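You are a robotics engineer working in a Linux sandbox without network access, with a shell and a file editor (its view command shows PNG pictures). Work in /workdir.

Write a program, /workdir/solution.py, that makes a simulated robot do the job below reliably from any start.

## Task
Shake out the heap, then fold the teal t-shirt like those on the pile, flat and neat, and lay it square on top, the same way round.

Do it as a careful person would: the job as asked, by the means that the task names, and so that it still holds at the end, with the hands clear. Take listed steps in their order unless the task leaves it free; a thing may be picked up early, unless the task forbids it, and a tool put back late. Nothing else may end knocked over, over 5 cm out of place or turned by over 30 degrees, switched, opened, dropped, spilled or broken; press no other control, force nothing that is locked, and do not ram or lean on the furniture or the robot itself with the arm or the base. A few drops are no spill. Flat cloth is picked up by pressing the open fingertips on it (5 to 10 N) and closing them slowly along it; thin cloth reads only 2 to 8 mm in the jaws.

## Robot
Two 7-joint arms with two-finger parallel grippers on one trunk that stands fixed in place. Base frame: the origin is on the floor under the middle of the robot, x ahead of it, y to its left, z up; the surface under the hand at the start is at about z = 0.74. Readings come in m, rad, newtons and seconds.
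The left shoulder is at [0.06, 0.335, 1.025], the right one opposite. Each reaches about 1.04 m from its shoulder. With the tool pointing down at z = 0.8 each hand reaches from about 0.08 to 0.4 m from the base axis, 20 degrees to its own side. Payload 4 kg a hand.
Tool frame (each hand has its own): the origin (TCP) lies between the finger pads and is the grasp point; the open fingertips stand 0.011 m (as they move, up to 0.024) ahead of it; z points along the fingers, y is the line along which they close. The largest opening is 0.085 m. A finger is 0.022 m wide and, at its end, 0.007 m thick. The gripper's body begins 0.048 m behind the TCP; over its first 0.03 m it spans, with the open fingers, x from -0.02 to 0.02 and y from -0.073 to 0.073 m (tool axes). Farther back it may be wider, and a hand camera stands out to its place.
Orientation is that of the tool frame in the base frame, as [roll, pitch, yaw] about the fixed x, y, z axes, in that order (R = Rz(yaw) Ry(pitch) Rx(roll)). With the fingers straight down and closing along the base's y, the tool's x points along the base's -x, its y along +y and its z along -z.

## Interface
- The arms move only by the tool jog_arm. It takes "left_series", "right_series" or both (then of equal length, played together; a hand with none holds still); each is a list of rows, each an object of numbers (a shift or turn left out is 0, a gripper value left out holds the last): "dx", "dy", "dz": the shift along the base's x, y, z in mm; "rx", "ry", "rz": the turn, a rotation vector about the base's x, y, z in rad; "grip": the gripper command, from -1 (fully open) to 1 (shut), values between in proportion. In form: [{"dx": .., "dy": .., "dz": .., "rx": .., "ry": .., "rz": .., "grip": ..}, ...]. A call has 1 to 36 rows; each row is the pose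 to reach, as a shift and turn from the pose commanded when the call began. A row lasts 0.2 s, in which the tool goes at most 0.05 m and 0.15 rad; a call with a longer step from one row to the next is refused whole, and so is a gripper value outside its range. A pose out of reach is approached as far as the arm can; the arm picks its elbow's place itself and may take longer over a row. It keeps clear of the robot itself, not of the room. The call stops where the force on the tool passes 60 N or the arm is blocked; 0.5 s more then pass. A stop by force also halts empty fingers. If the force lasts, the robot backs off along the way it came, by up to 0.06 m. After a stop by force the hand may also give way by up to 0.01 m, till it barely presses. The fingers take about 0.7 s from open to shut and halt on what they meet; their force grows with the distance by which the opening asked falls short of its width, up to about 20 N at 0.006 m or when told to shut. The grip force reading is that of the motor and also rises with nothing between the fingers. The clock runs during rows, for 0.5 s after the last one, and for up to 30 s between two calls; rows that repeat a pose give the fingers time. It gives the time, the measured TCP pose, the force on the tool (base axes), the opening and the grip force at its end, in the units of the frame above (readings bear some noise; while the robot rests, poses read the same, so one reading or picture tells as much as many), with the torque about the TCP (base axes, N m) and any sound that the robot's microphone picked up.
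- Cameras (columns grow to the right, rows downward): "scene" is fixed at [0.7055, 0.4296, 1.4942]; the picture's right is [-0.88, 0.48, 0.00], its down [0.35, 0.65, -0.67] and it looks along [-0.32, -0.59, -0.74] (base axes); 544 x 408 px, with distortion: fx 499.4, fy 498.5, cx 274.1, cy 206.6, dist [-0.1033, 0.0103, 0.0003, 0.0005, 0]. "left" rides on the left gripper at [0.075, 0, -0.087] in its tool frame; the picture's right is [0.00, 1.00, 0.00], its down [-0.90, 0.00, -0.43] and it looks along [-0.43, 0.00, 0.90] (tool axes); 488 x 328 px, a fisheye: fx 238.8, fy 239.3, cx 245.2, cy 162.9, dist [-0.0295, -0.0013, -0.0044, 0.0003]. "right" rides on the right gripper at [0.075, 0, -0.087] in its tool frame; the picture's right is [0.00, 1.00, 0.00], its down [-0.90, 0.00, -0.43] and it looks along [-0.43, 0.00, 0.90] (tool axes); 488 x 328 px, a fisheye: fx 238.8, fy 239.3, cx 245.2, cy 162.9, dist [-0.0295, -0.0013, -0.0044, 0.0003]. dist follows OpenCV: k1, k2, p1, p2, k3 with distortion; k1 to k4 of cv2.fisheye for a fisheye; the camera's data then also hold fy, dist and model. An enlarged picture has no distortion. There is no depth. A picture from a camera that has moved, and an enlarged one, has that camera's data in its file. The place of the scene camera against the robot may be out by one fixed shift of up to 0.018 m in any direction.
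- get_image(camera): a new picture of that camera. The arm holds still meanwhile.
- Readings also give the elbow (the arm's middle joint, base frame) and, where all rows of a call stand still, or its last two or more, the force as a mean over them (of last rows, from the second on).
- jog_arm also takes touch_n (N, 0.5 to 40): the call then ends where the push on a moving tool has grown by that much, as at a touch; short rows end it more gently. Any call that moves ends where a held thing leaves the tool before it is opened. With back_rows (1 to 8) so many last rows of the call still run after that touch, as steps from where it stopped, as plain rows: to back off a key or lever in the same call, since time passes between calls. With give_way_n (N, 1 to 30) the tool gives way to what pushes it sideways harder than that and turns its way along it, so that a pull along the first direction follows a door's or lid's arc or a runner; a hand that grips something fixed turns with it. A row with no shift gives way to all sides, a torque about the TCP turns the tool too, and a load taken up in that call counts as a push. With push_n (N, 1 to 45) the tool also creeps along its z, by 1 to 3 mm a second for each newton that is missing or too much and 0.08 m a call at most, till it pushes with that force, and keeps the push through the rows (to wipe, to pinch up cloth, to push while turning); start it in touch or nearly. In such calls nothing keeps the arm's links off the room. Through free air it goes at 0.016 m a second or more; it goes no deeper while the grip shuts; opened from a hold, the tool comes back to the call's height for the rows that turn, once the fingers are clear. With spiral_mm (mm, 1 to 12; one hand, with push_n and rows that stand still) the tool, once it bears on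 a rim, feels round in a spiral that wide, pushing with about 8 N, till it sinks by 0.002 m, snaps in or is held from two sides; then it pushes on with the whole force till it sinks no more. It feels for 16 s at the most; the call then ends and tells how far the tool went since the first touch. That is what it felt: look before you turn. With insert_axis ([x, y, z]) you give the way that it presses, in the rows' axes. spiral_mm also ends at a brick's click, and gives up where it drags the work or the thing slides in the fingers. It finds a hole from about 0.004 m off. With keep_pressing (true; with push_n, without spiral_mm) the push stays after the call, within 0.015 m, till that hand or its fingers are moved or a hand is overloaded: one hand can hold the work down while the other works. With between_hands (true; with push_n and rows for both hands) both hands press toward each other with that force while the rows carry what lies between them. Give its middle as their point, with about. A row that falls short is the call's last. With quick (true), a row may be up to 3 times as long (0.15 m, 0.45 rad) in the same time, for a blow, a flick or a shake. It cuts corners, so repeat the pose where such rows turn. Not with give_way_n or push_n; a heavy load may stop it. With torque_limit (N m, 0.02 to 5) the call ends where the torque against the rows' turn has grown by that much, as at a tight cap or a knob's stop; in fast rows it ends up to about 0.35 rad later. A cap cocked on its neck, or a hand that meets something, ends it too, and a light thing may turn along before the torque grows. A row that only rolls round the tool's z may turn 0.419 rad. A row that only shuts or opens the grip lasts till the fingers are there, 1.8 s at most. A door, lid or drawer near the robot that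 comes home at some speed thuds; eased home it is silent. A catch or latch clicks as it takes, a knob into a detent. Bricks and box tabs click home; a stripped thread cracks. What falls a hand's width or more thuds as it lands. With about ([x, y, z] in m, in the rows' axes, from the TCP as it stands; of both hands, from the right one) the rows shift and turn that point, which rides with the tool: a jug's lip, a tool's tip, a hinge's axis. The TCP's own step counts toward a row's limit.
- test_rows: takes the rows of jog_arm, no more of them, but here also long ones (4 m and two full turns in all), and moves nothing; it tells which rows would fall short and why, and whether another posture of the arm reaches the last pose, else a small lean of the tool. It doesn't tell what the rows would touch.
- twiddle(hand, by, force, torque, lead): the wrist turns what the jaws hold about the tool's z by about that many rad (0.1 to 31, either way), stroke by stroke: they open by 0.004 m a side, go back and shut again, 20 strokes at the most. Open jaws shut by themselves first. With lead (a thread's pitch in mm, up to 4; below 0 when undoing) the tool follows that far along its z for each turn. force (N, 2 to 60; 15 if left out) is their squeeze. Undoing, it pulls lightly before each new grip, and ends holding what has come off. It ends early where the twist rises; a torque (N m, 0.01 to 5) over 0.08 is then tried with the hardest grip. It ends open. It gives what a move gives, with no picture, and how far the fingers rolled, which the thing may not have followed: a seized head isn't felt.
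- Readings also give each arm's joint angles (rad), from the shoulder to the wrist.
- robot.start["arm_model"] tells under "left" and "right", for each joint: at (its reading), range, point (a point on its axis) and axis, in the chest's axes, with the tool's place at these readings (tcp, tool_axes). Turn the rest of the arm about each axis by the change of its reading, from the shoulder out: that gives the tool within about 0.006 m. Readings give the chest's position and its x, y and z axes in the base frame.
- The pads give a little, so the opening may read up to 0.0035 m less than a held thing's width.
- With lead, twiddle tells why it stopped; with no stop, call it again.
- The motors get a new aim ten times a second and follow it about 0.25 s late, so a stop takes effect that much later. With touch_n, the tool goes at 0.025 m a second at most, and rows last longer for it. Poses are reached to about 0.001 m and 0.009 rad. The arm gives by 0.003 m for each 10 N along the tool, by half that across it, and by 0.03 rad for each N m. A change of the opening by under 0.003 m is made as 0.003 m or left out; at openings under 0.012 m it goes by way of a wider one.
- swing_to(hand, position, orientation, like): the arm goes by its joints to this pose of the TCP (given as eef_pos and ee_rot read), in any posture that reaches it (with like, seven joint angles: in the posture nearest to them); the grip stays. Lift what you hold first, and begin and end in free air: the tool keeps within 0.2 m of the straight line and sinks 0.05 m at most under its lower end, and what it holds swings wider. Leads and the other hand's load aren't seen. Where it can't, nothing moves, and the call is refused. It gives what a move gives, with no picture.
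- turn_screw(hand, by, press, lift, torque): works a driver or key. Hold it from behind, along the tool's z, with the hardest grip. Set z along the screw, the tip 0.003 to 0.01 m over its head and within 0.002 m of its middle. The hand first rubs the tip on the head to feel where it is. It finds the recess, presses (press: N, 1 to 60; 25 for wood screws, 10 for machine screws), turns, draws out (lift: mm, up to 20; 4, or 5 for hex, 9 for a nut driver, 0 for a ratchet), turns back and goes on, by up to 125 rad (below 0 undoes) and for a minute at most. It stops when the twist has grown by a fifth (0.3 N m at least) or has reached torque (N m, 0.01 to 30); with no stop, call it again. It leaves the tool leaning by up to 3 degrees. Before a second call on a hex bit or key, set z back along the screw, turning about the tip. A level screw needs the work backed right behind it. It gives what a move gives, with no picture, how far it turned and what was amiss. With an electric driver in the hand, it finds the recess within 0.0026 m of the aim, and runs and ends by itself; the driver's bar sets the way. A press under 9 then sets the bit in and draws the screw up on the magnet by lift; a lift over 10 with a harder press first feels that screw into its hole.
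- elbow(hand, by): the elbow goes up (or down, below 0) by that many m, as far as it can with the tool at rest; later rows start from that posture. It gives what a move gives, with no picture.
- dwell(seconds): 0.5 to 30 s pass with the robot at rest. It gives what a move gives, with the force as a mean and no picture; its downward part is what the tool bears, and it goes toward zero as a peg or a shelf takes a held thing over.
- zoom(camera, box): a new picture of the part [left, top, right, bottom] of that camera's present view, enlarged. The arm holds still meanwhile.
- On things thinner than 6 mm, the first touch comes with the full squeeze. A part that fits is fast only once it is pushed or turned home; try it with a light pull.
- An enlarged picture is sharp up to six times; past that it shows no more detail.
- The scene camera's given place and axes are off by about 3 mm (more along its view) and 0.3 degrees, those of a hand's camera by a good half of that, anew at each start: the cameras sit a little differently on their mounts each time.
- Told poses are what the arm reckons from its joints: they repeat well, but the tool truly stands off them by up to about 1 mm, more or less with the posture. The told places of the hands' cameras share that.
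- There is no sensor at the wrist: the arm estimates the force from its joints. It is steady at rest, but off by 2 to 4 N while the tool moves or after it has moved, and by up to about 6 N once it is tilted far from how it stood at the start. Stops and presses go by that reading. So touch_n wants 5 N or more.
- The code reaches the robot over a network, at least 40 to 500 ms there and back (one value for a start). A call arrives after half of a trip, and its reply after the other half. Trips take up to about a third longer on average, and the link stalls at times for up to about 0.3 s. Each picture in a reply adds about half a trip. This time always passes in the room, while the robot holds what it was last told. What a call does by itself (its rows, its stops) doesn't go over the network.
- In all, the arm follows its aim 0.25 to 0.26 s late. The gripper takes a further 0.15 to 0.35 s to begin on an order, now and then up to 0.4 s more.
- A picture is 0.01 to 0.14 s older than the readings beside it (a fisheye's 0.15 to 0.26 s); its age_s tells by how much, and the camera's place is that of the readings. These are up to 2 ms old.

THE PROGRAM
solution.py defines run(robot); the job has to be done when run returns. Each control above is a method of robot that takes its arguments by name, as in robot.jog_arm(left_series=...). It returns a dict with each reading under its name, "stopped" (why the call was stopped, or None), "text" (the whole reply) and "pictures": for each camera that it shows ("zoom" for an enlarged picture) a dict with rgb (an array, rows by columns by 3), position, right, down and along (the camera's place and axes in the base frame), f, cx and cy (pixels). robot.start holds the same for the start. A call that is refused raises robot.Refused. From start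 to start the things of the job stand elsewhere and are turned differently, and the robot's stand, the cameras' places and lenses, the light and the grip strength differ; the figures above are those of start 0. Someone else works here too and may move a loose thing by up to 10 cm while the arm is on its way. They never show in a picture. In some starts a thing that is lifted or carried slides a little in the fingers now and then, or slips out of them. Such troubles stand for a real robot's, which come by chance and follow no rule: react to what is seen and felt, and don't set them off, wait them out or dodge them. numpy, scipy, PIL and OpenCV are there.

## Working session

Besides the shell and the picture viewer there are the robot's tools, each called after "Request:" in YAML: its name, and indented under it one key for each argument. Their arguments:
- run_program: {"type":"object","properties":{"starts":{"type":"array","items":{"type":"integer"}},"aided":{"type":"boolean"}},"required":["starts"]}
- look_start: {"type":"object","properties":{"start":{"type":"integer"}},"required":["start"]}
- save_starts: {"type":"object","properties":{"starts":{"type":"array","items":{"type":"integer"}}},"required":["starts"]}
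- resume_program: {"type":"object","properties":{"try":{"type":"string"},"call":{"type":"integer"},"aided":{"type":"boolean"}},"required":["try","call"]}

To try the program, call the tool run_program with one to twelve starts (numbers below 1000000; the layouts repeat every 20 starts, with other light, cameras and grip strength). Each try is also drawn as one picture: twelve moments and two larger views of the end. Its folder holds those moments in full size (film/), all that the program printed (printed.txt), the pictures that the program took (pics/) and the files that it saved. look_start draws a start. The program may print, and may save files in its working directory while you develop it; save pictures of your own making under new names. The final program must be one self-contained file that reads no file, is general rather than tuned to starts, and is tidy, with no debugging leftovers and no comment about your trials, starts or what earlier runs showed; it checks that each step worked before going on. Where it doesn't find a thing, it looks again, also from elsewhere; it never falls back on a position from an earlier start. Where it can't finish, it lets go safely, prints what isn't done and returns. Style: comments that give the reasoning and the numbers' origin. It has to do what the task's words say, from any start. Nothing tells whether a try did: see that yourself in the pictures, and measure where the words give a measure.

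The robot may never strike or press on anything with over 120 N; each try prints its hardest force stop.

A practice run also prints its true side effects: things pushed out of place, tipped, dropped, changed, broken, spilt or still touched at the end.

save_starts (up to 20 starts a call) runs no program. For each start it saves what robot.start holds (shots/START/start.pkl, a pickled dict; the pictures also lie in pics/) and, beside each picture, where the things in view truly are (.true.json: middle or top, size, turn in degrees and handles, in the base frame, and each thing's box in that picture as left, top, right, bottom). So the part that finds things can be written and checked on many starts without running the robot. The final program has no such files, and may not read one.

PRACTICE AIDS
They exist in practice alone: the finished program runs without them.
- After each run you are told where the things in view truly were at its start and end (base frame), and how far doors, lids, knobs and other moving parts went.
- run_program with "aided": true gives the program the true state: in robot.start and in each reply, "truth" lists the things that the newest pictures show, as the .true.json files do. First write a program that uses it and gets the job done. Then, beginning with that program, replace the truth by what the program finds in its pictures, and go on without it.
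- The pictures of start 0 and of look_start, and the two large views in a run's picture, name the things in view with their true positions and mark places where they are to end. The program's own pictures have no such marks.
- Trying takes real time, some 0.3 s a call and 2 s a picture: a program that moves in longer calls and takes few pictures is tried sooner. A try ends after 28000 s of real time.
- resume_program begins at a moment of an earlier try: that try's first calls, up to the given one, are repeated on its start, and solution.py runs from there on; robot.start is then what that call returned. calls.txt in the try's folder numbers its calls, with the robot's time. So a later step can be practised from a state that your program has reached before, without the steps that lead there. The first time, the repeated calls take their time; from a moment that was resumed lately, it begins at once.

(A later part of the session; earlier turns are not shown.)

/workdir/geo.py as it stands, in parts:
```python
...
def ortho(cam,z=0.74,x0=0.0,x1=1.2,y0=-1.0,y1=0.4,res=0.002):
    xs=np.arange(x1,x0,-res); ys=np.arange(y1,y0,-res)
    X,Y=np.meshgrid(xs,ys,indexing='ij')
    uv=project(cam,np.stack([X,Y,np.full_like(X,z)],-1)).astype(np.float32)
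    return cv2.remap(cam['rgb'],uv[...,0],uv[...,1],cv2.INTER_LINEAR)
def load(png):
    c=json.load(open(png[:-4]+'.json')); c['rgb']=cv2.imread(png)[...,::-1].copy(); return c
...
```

View /workdir/pics/o.png

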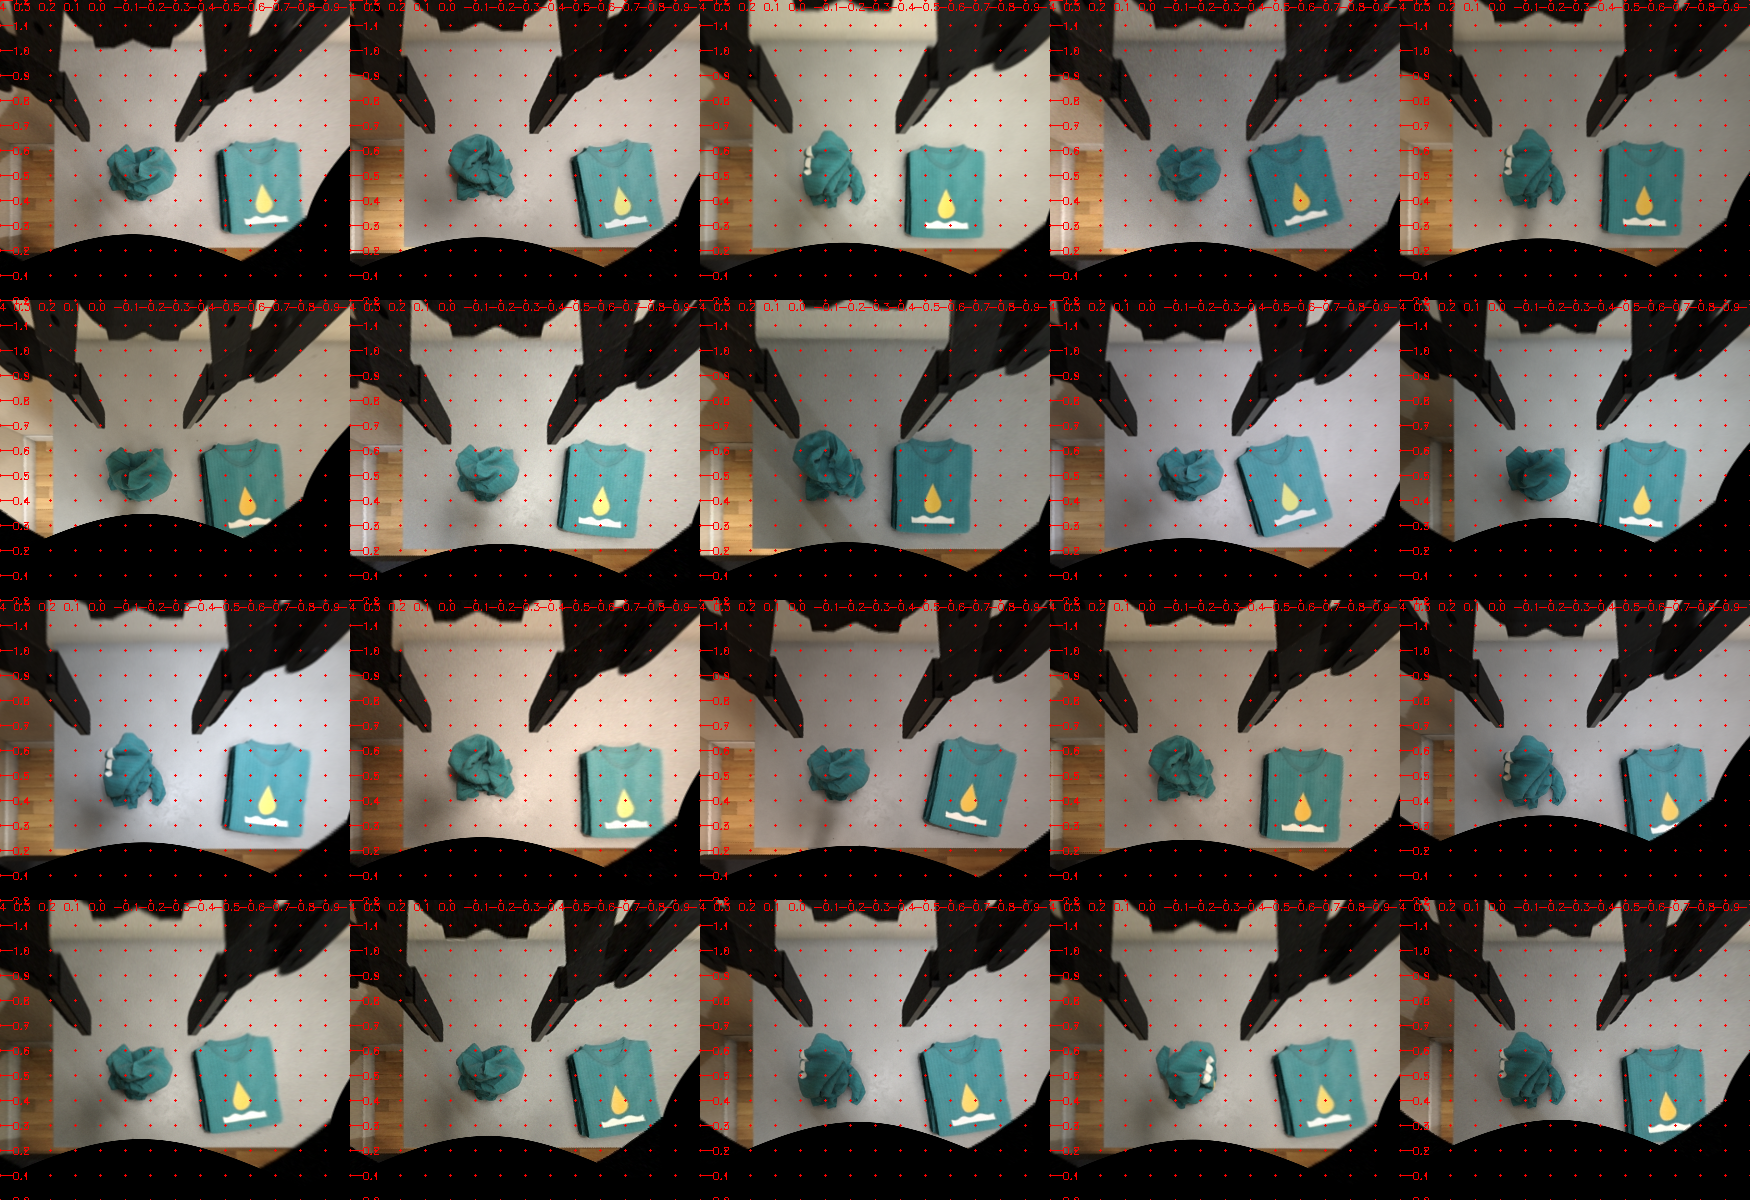

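View /workdir/pics/o2.png

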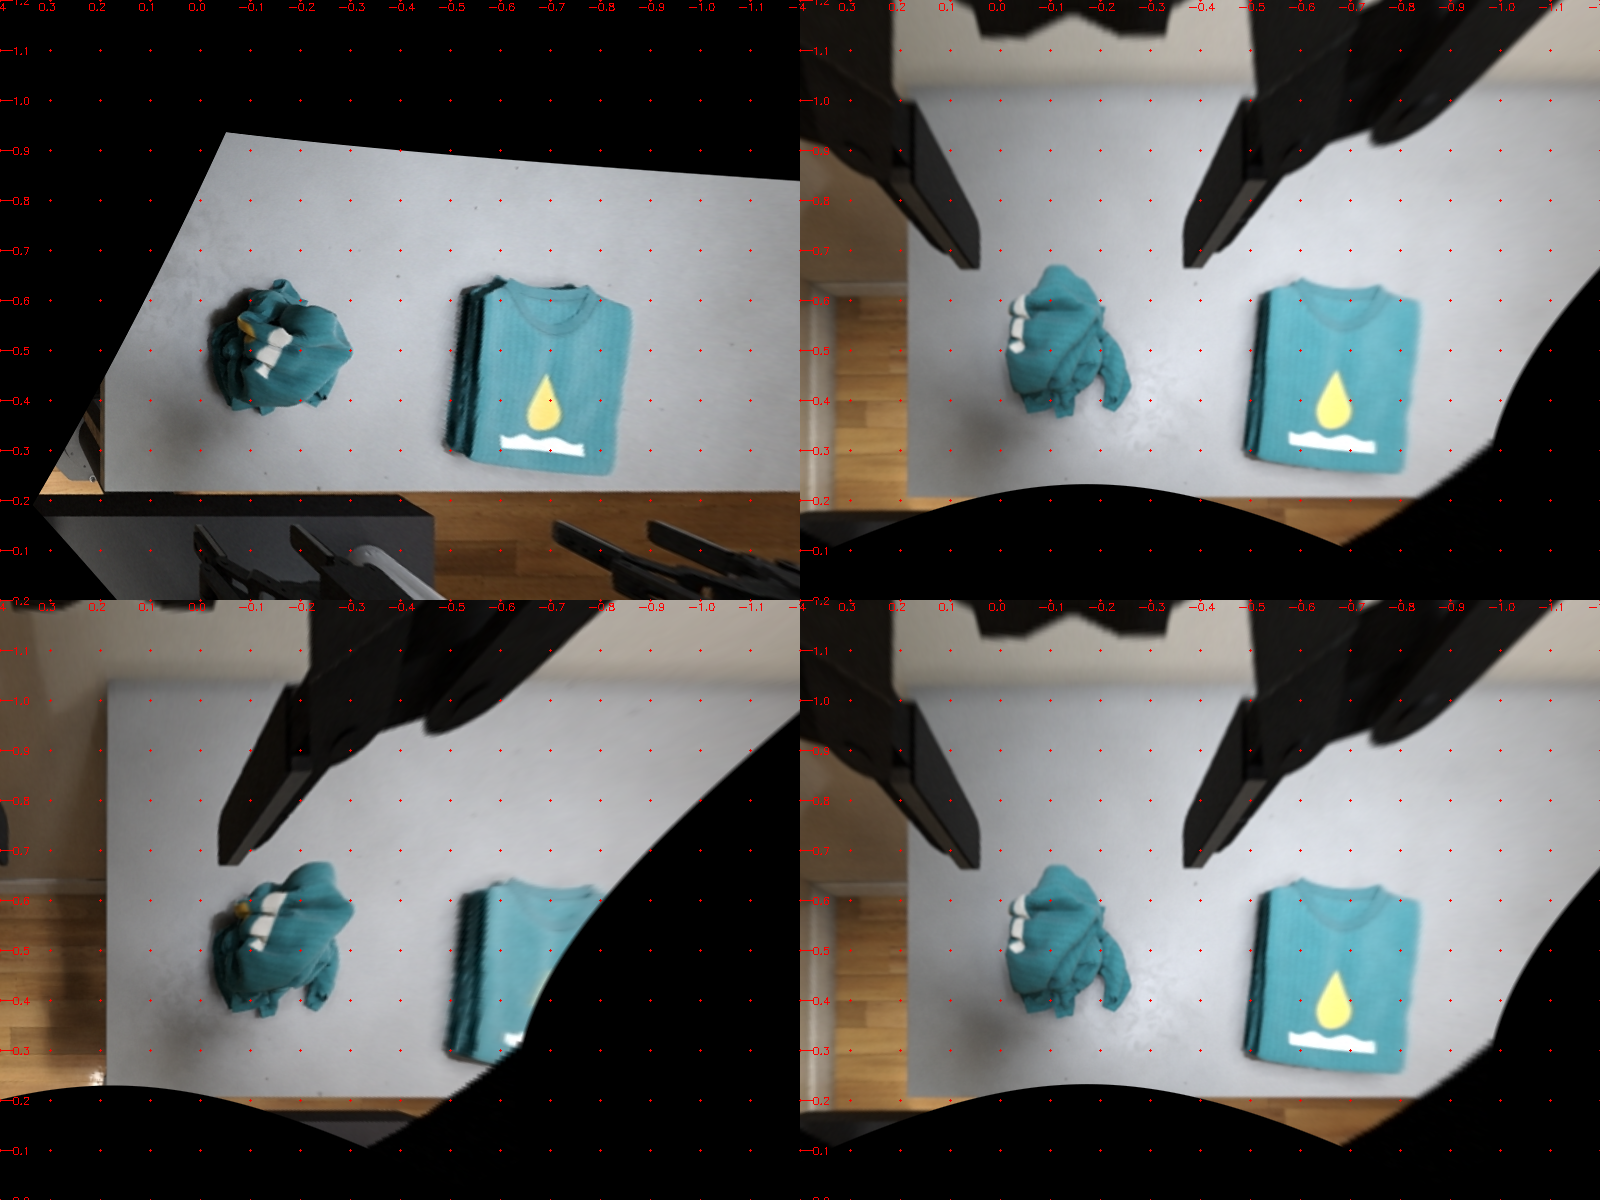

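```bash
cd /workdir; mkdir -p dev; cat > dev/base.py <<'E'
import numpy as np, cv2, time, json
from scipy.spatial.transform import Rotation as Rot, Slerp
HANDS=('left','right')
def down(yaw=0.,tilt=0.,toward=0.):
    """tool pointing down, camera on the robot's side at yaw 0; fingers tilted toward azimuth"""
    R=Rot.from_euler('z',yaw)*Rot.from_matrix(np.diag([-1.,1,-1]))
    ax=np.array([np.sin(toward),-np.cos(toward),0])
    return Rot.from_rotvec(ax*tilt)*R
class Rig:
    def __init__(s,robot):
        s.r=robot; s.last=robot.start; s.n=0; s.t0=time.time()
    def pos(s,h): return np.array(s.last[h+'_eef_pos'])
    def rot(s,h): return Rot.from_euler('xyz',s.last[h+'_ee_rot'])
    def note(s,res,tag=''):
        if 'left_eef_pos' in res: s.last=res
        s.n+=1
        print(s.n,tag,'t=%.1f real=%.0f'%(s.last['clock'],time.time()-s.t0),res.get('stopped'),*['%s %s w%.4f F%s'%(h[0],np.round(s.pos(h),3),s.last[h+'_width'],s.last[h+'_contact_force']) for h in HANDS],flush=True)
        return res
    def play(s,paths,tag='',**kw):
        n=max(len(p) for p in paths.values())
        for a in range(0,n,36):
            args={}
            for h,p in paths.items():
                p0,R0=s.pos(h),s.rot(h); rows=[]
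                for i in range(a,min(n,a+36)):
                    P,R,g=p[min(i,len(p)-1)]
                    d=(np.array(P)-p0)*1000; r=(R*R0.inv()).as_rotvec()
                    row=dict(zip(('dx','dy','dz','rx','ry','rz'),map(float,[*d,*r])))
                    if g is not None: row['grip']=float(g)
                    rows.append(row)
                args[h+'_series']=rows
            res=s.note(s.r.jog_arm(**args,**kw),tag)
            if res['stopped']: break
        return res
    def line(s,legs,step=0.045,turn=0.14):
        cur={h:(s.pos(h),s.rot(h)) for l in legs for h in l}; out={h:[] for h in cur}
        for l in legs:
            tg={}
            for h in cur:
                t=list(l.get(h,(None,)))+[None,None]
                tg[h]=(cur[h][0] if t[0] is None else np.array(t[0],float),cur[h][1] if t[1] is None else t[1],t[2])
            n=max(1,*[int(np.ceil(max(np.linalg.norm(tg[h][0]-cur[h][0])/step,(tg[h][1]*cur[h][1].inv()).magnitude()/turn))) for h in cur])
            for h in cur:
                rv=(tg[h][1]*cur[h][1].inv()).as_rotvec()
                for i in range(1,n+1):
                    out[h].append((cur[h][0]+(tg[h][0]-cur[h][0])*i/n,Rot.from_rotvec(rv*i/n)*cur[h][1],tg[h][2]))
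                cur[h]=tg[h][:2]
        return out
    def go(s,*legs,step=0.045,turn=0.14,tag='go',**kw):
        return s.play(s.line(legs,step,turn),tag,**kw)
    def grip(s,hands,gs,**kw):
        return s.play({h:[(s.pos(h),s.rot(h),g) for g in gs] for h in hands},'grip',**kw)
    def pic(s,c):
        res=s.note(s.r.get_image(camera=c),'pic '+c)
        if 'truth' in res: print('   ',res['truth'])
        return res['pictures'][c]
L,R_='left','right'
E
cat > dev/e1.py <<'E'
def run(robot):
    g=Rig(robot)
    r=g.go({R_:([.42,-.55,1.15],down())})
    print(r['text'],r.keys(),r['pictures'].keys())
    g.pic(R_)
    z=robot.zoom(camera='right',box=[120,20,370,210]); print(z['text'],{k:(v if k!='rgb' else v.shape) for k,v in z['pictures']['zoom'].items()})
    g.go({R_:([.49,-.145,1.0],down())},{R_:([.49,-.145,.83],down())})
    g.pic('scene')
    g.grip([R_],[1,1,1])
    g.go({R_:([.49,-.145,1.1],down())})
    g.pic('scene')
    g.go({R_:([.55,-.2,1.6],down(0,1.4,0)),L:([.4,.4,1.2],down(-1.57,1.0,-1.4))})
    g.pic('scene'); g.pic(L)
E
cat dev/base.py dev/e1.py > solution.py
```

```text
(no output)
```

Request:
run_program:
  starts: [0]
  aided: true

```text
start 0: the program ran to its end; ended at 20 s after 11 calls; force stops 0; side effects: tee is still touched; picture: runs/003_start0/film.png
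truly, at the start (base frame, m): teal t-shirt middle [0.494, -0.145, 0.793], its own corners (two of the hem, then the upper outer ends) [[0.574, -0.175, 0.742], [0.546, -0.16, 0.742], [0.591, -0.064, 0.751], [0.571, -0.097, 0.748]], the middle of its top edge [0.465, -0.153, 0.836], 11% lying open
truly, at the end (base frame, m): teal t-shirt middle [0.588, -0.194, 1.29], its own corners (two of the hem, then the upper outer ends) [[0.655, -0.236, 0.935], [0.622, -0.154, 0.967], [0.638, -0.167, 1.372], [0.648, -0.164, 1.345]], the middle of its top edge [0.546, -0.195, 1.494], 6% lying open
5, 'cx': 244.4, 'cy': 343.9, 'age_s': 0.203, 'rgb': (488, 488, 3)}
3 go t=7.4 real=12 None l [0.415 0.197 1.121] w0.0851 F[0.7, -0.7, -1.1] r [ 0.49  -0.144  0.831] w0.0851 F[0.2, 0.2, 1.5]
4 pic scene t=7.4 real=14 None l [0.415 0.197 1.121] w0.0851 F[0.7, -0.7, -1.1] r [ 0.49  -0.144  0.831] w0.0851 F[0.2, 0.2, 1.5]
    [{'name': 'teal t-shirt', 'centre': [0.494, -0.146, 0.784], 'corners': [[0.438, -0.047, 0.753], [0.455, -0.258, 0.805], [0.598, -0.25, 0.76], [0.577, -0.042, 0.747]], 'top_z': 0.867, 'own_corners': [[0.574, -0.175, 0.742], [0.546, -0.16, 0.741], [0.591, -0.064, 0.751], [0.572, -0.097, 0.748]], 'lies_open': 0.11, 'neck': [0.463, -0.156, 0.821]}]
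5 grip t=11.2 real=58 None l [0.415 0.197 1.121] w0.0851 F[0.4, -0.6, -1.2] r [ 0.49  -0.145  0.831] w0.0120 F[-0.2, 1.5, 2.0]
6 go t=13.8 real=85 None l [0.415 0.197 1.121] w0.0851 F[0.3, -0.6, -1.2] r [ 0.489 -0.146  1.099] w0.0115 F[-2.3, -1.7, -1.2]
7 pic scene t=13.8 real=88 None l [0.415 0.197 1.121] w0.0851 F[0.3, -0.6, -1.2] r [ 0.489 -0.146  1.099] w0.0115 F[-2.3, -1.7, -1.2]
    [{'name': 'teal t-shirt', 'centre': [0.492, -0.16, 0.908], 'corners': [[0.415, -0.225, 0.845], [0.596, -0.26, 0.752], [0.594, -0.121, 0.861], [0.408, -0.108, 0.742]], 'top_z': 1.133, 'own_corners': [[0.574, -0.175, 0.742], [0.546, -0.16, 0.742], [0.531, -0.103, 0.905], [0.555, -0.1, 0.88]], 'lies_open': 0.1, 'neck': [0.464, -0.149, 1.083]}]
8 go t=19.4 real=140 None l [0.402 0.36  1.184] w0.0851 F[1.2, -1.0, 1.9] r [ 0.54  -0.192  1.524] w0.0115 F[-3.2, -2.0, -0.8]
9 pic scene t=19.4 real=142 None l [0.402 0.36  1.184] w0.0851 F[1.2, -1.0, 1.9] r [ 0.54  -0.192  1.524] w0.0115 F[-3.2, -2.0, -0.8]
    [{'name': 'teal t-shirt', 'centre': [0.592, -0.193, 1.291], 'corners': [[0.5, -0.227, 1.456], [0.662, -0.247, 0.963], [0.653, -0.122, 1.349], [0.505, -0.18, 1.505]], 'top_z': 1.545, 'own_corners': [[0.665, -0.237, 0.937], [0.638, -0.154, 0.969], [0.639, -0.167, 1.373], [0.65, -0.163, 1.347]], 'lies_open': 0.06, 'neck': [0.546, -0.195, 1.494]}]
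10 pic left t=19.4 real=145 None l [0.402 0.36  1.184] w0.0851 F[1.2, -1.0, 1.9] r [ 0.54  -0.192  1.524] w0.0115 F[-3.2, -2.0, -0.8]
    [{'name': 'teal t-shirt', 'centre': [0.59, -0.193, 1.29], 'corners': [[0.496, -0.224, 1.411], [0.656, -0.248, 0.962], [0.654, -0.123, 1.349], [0.505, -0.18, 1.505]], 'top_z': 1.544, 'own_corners': [[0.657, -0.239, 0.936], [0.629, -0.154, 0.968], [0.64, -0.168, 1.373], [0.65, -0.165, 1.346]], 'lies_open': 0.06, 'neck': [0.546, -0.195, 1.494]}]
```

```bash
cd /workdir; ls -R runs/003_start0; cat runs/003_start0/calls.txt | cut -c1-300; head -c 2500 runs/003_start0/printed.txt
```

```text
runs/003_start0:
calls.txt
film
film.png
pics
printed.txt
solution.py

runs/003_start0/film:
00_0s.png
01_7s.png
02_7s.png
03_7s.png
04_14s.png
05_14s.png
06_14s.png
07_14s.png
08_19s.png
09_20s.png
10_20s.png
11_20s.png

runs/003_start0/pics:
000_left.json
000_left.png
000_right.json
000_right.png
000_scene.json
000_scene.png
002_right.json
002_right.png
003_zoom.json
003_zoom.png
006_scene.json
006_scene.png
010_scene.json
010_scene.png
013_scene.json
013_scene.png
014_left.json
014_left.png
1 3.6 s jog_arm
2 3.7 s get_image
3 3.9 s zoom
4 7.4 s jog_arm
5 7.5 s get_image
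6 11.2 s jog_arm
7 13.8 s jog_arm
8 13.9 s get_image
9 19.4 s jog_arm
10 19.5 s get_image
11 19.7 s get_image
1 go t=3.6 real=3 None l [0.415 0.197 1.121] w0.0851 F[-0.1, -0.4, -1.3] r [ 0.421 -0.549  1.15 ] w0.0851 F[-1.0, -2.4, 0.9]
clock: 3.6
left_eef_pos: [0.4151, 0.1974, 1.1207]
left_ee_rot: [3.141, 0.0, 3.142]
left_contact_force: [-0.1, -0.4, -1.3]
left_ft_torque: [0.11, -0.07, 0.14]
left_width: 0.0851
left_finger_force: 0.0
left_joint angles: [0.052, 0.175, -0.372, 1.438, 0.063, 1.541, 2.721]
left_elbow: [0.1309, 0.332, 1.4402]
right_eef_pos: [0.4208, -0.5487, 1.15]
right_ee_rot: [3.142, 0.0, -3.141]
right_contact_force: [-1.0, -2.4, 0.9]
right_ft_torque: [0.31, -0.07, 0.08]
right_width: 0.0851
right_finger_force: 0.1
right_joint angles: [-1.271, 0.67, -1.604, 1.192, 0.712, 1.885, 3.06]
right_elbow: [0.1242, -0.5781, 1.359]
right joints allow a turn about the tool's z of: [6.283, -0.175]
chest position: [0.0002, -0.0001, 1.0249]
chest axes: [[1.0, 0.0, 0.0], [0.0, 1.0, 0.0], [0.0, 0.0, 1.0]] dict_keys(['stopped', 'text', 'clock', 'left_eef_pos', 'left_ee_rot', 'left_contact_force', 'left_ft_torque', 'left_width', 'left_finger_force', 'left_joint angles', 'left_elbow', 'right_eef_pos', 'right_ee_rot', 'right_contact_force', 'right_ft_torque', 'right_width', 'right_finger_force', 'right_joint angles', 'right_elbow', "right joints allow a turn about the tool's z of", 'chest position', 'chest axes', 'truth', 'pictures']) dict_keys([])
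2 pic right t=3.6 real=4 None l [0.415 0.197 1.121] w0.0851 F[-0.1, -0.4, -1.3] r [ 0.421 -0.549  1.15 ] w0.0851 F[-1.0, -2.4, 0.9]
    [{'name': 'teal t-shirt', 'centre': [0.494, -0.145, 0.793], 'corners': [[0.438, -0.047, 0.753], [0.434, -0.24, 0.838], [0.599, -0.248, 0.757], [0.577, -0.042, 0.747]], 'top_z': 0.902, 'own_corners': [[0.574, -0.175, 0.742], [0.546, -0.16, 0.742], [0.591, -0.064, 0.751], [0.571, -0.097, 0.748]], 'lies_open': 0.11, 'neck': [0.465, -0.153, 0.836]}, {'name': 'folded t-shirt', 'centre': [0.457, -0.609, 0.769], 'size': [0.286, 0.372, 0.02], 'yaw': -86.0, 'tilt': 0, 'foot_top_z': [0.76, 0.779]}, {'name': 'folded t-shirt', 'centre': [0.469, -0.601, 0.749], 'size': [0.286, 0.372, 0.02], 'yaw': -87.0, 'tilt': 0, 'foot_top_z': [0.736, 0.762]}]
1.47 times; it has an f, cx and cy of its own {'position': array([ 0.3454, -0.5494,  1.237 ]), 'right': array([-2.e-04,  1.e+00,  2.e-04]), 'down': array([9.032e-01, 1.000e-04, 4.293e-01]), 'along': array([ 4.293e-01,  3.000e-04, -9.032e-01]), 'f': 351.5, 'cx': 244.4, 'cy': 343.9, 'age_s': 0.203, 'rgb': (488, 488, 3)}
3 go t=7.4 real=12 None l [0.415 0.197 1.121] w0.08
```

View /workdir/runs/003_start0/film.png

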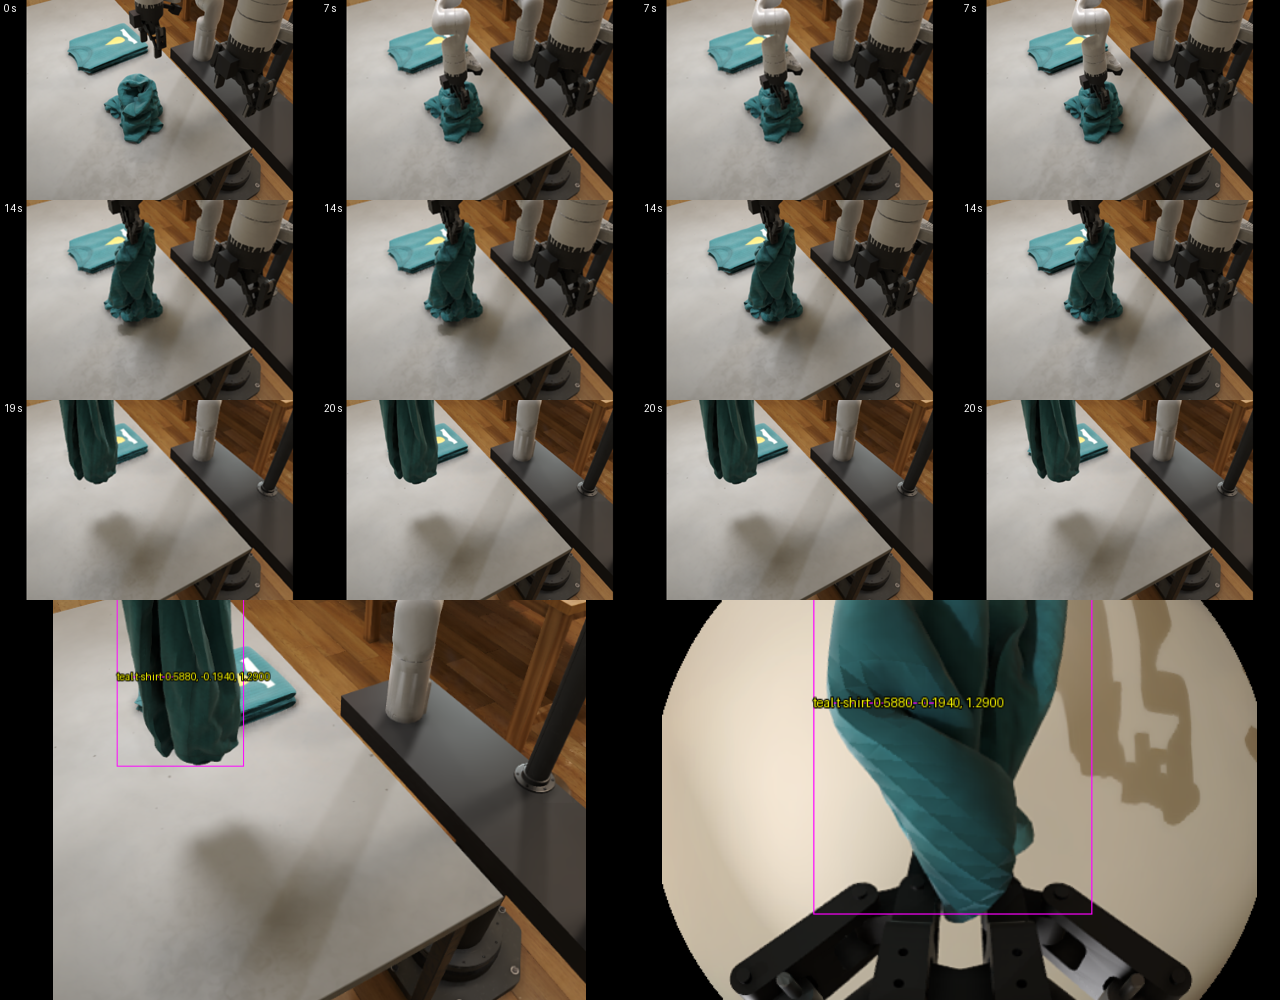

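View /workdir/pics/t.png

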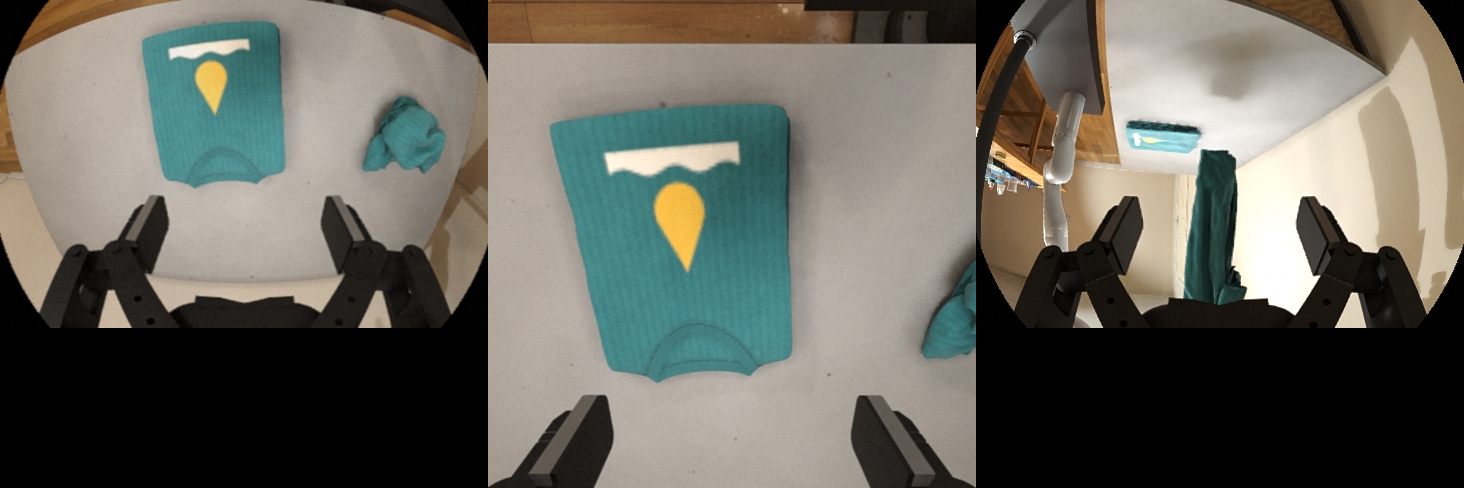

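```bash
cd /workdir; cat > dev/kin.py <<'E'
import numpy as np, pickle
from scipy.spatial.transform import Rotation as Rot
S=pickle.load(open('/workdir/shots/0/start.pkl','rb'))
def tool(head,tilt,roll=0.):
    return Rot.from_euler('z',head)*Rot.from_euler('y',-tilt)*Rot.from_matrix(np.diag([1.,-1,-1]))*Rot.from_euler('z',roll)
def fk(h,q,full=False):
    m=S['arm_model'][h]; R=np.eye(3); t=np.zeros(3); ax=[];pt=[]
    for i in range(7):
        a=np.array(m['axis'][i]);a/=np.linalg.norm(a); p=np.array(m['point'][i])
        ax.append(R@a); pt.append(R@p+t+[0,0,1.025])
        Q=Rot.from_rotvec(a*(q[i]-m['at'][i])).as_matrix()
        t=R@(p-Q@p)+t; R=R@Q
    P=R@m['tcp']+t+[0,0,1.025]; T=R@np.array(m['tool_axes']).T
    return (P,T,np.array(ax),np.array(pt)) if full else (P,T)
def track(h,q,P,R,it=30):
    q=np.array(q,float); lim=np.array(S['arm_model'][h]['range'])
    for _ in range(it):
        p,T,ax,pt=fk(h,q,True)
        e=np.r_[P-p,0.3*(R*Rot.from_matrix(T).inv()).as_rotvec()]
        if np.linalg.norm(e)<3e-4: break
        J=np.vstack([np.cross(ax,p-pt).T,0.3*ax.T])
        Ji=J.T@np.linalg.inv(J@J.T+1e-4*np.eye(6))
        q=np.clip(q+np.clip(Ji@e,-.2,.2),lim[:,0],lim[:,1])
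    return q,np.linalg.norm(e)
E
python3 -c "
from geo import *
for i in range(20):
    s=pickle.load(open(f'shots/{i}/start.pkl','rb'))
    im=ortho(s['pictures']['right'],z=.779).astype(float)
    r,g,b=im[...,0],im[...,1],im[...,2]
    hsv=cv2.cvtColor(im.astype(np.uint8),cv2.COLOR_RGB2HSV)
    yel=(hsv[...,0]>15)&(hsv[...,0]<40)&(hsv[...,1]>70)&(hsv[...,2]>120); yel[:, :380]=0; yel[450:]=0;yel[:300]=0
    m=((np.minimum(g,b)-r)/(g+b+r+10)>.07).astype(np.uint8); m[:,:370]=0
    c=max(cv2.findContours(m,0,1)[0],key=cv2.contourArea)
    (cx,cy),(w,h),a=cv2.minAreaRect(c)
    box=cv2.boxPoints(((cx,cy),(w,h),a)); B=np.c_[1.2-box[:,1]*.002,.4-box[:,0]*.002]
    fl=B[np.argmax(B[:,0]+B[:,1])]
    print(i,'centre %.3f %.3f'%(1.2-cy*.002,.4-cx*.002),np.round(sorted([w*.002,h*.002]),3),round((a+45)%90-45),'far-left',fl.round(3),'reach %.3f'%np.linalg.norm([fl[0]-.06,fl[1]-.335,.22]))
"
```

```text
0 centre 0.444 -0.594 [0.31  0.342] -4 far-left [ 0.602 -0.426] reach 0.960
1 centre 0.439 -0.617 [0.294 0.339] -8 far-left [ 0.585 -0.447] reach 0.967
2 centre 0.428 -0.543 [0.285 0.342] 1 far-left [ 0.603 -0.404] reach 0.943
3 centre 0.451 -0.542 [0.293 0.346] -14 far-left [ 0.583 -0.357] reach 0.895
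4 centre 0.440 -0.531 [0.29  0.342] 2 far-left [ 0.617 -0.394] reach 0.943
5 centre 0.442 -0.531 [0.295 0.345] -6 far-left [ 0.598 -0.367] reach 0.912
6 centre 0.437 -0.567 [0.288 0.342] 7 far-left [ 0.625 -0.446] reach 0.988
7 centre 0.448 -0.495 [0.288 0.348] 2 far-left [ 0.628 -0.358] reach 0.922
8 centre 0.453 -0.497 [0.286 0.342] -16 far-left [ 0.579 -0.313] reach 0.858
9 centre 0.448 -0.532 [0.3   0.345] 5 far-left [ 0.633 -0.397] reach 0.955
10 centre 0.441 -0.623 [0.298 0.344] 6 far-left [ 0.629 -0.495] reach 1.029
11 centre 0.430 -0.646 [0.313 0.335] -1 far-left [ 0.596 -0.487] reach 1.006
12 centre 0.448 -0.639 [0.289 0.34 ] 13 far-left [ 0.646 -0.537] reach 1.073
13 centre 0.418 -0.564 [0.288 0.34 ] 3 far-left [ 0.597 -0.431] reach 0.961
14 centre 0.430 -0.614 [0.311 0.34 ] -7 far-left [ 0.58  -0.439] reach 0.958
15 centre 0.458 -0.511 [0.288 0.343] -8 far-left [ 0.607 -0.345] reach 0.900
16 centre 0.438 -0.605 [0.309 0.35 ] -11 far-left [ 0.581 -0.42 ] reach 0.944
17 centre 0.452 -0.621 [0.308 0.352] -10 far-left [ 0.599 -0.438] reach 0.968
18 centre 0.444 -0.628 [0.297 0.342] -9 far-left [ 0.589 -0.454] reach 0.975
19 centre 0.424 -0.612 [0.301 0.346] -5 far-left [ 0.583 -0.447] reach 0.966
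```

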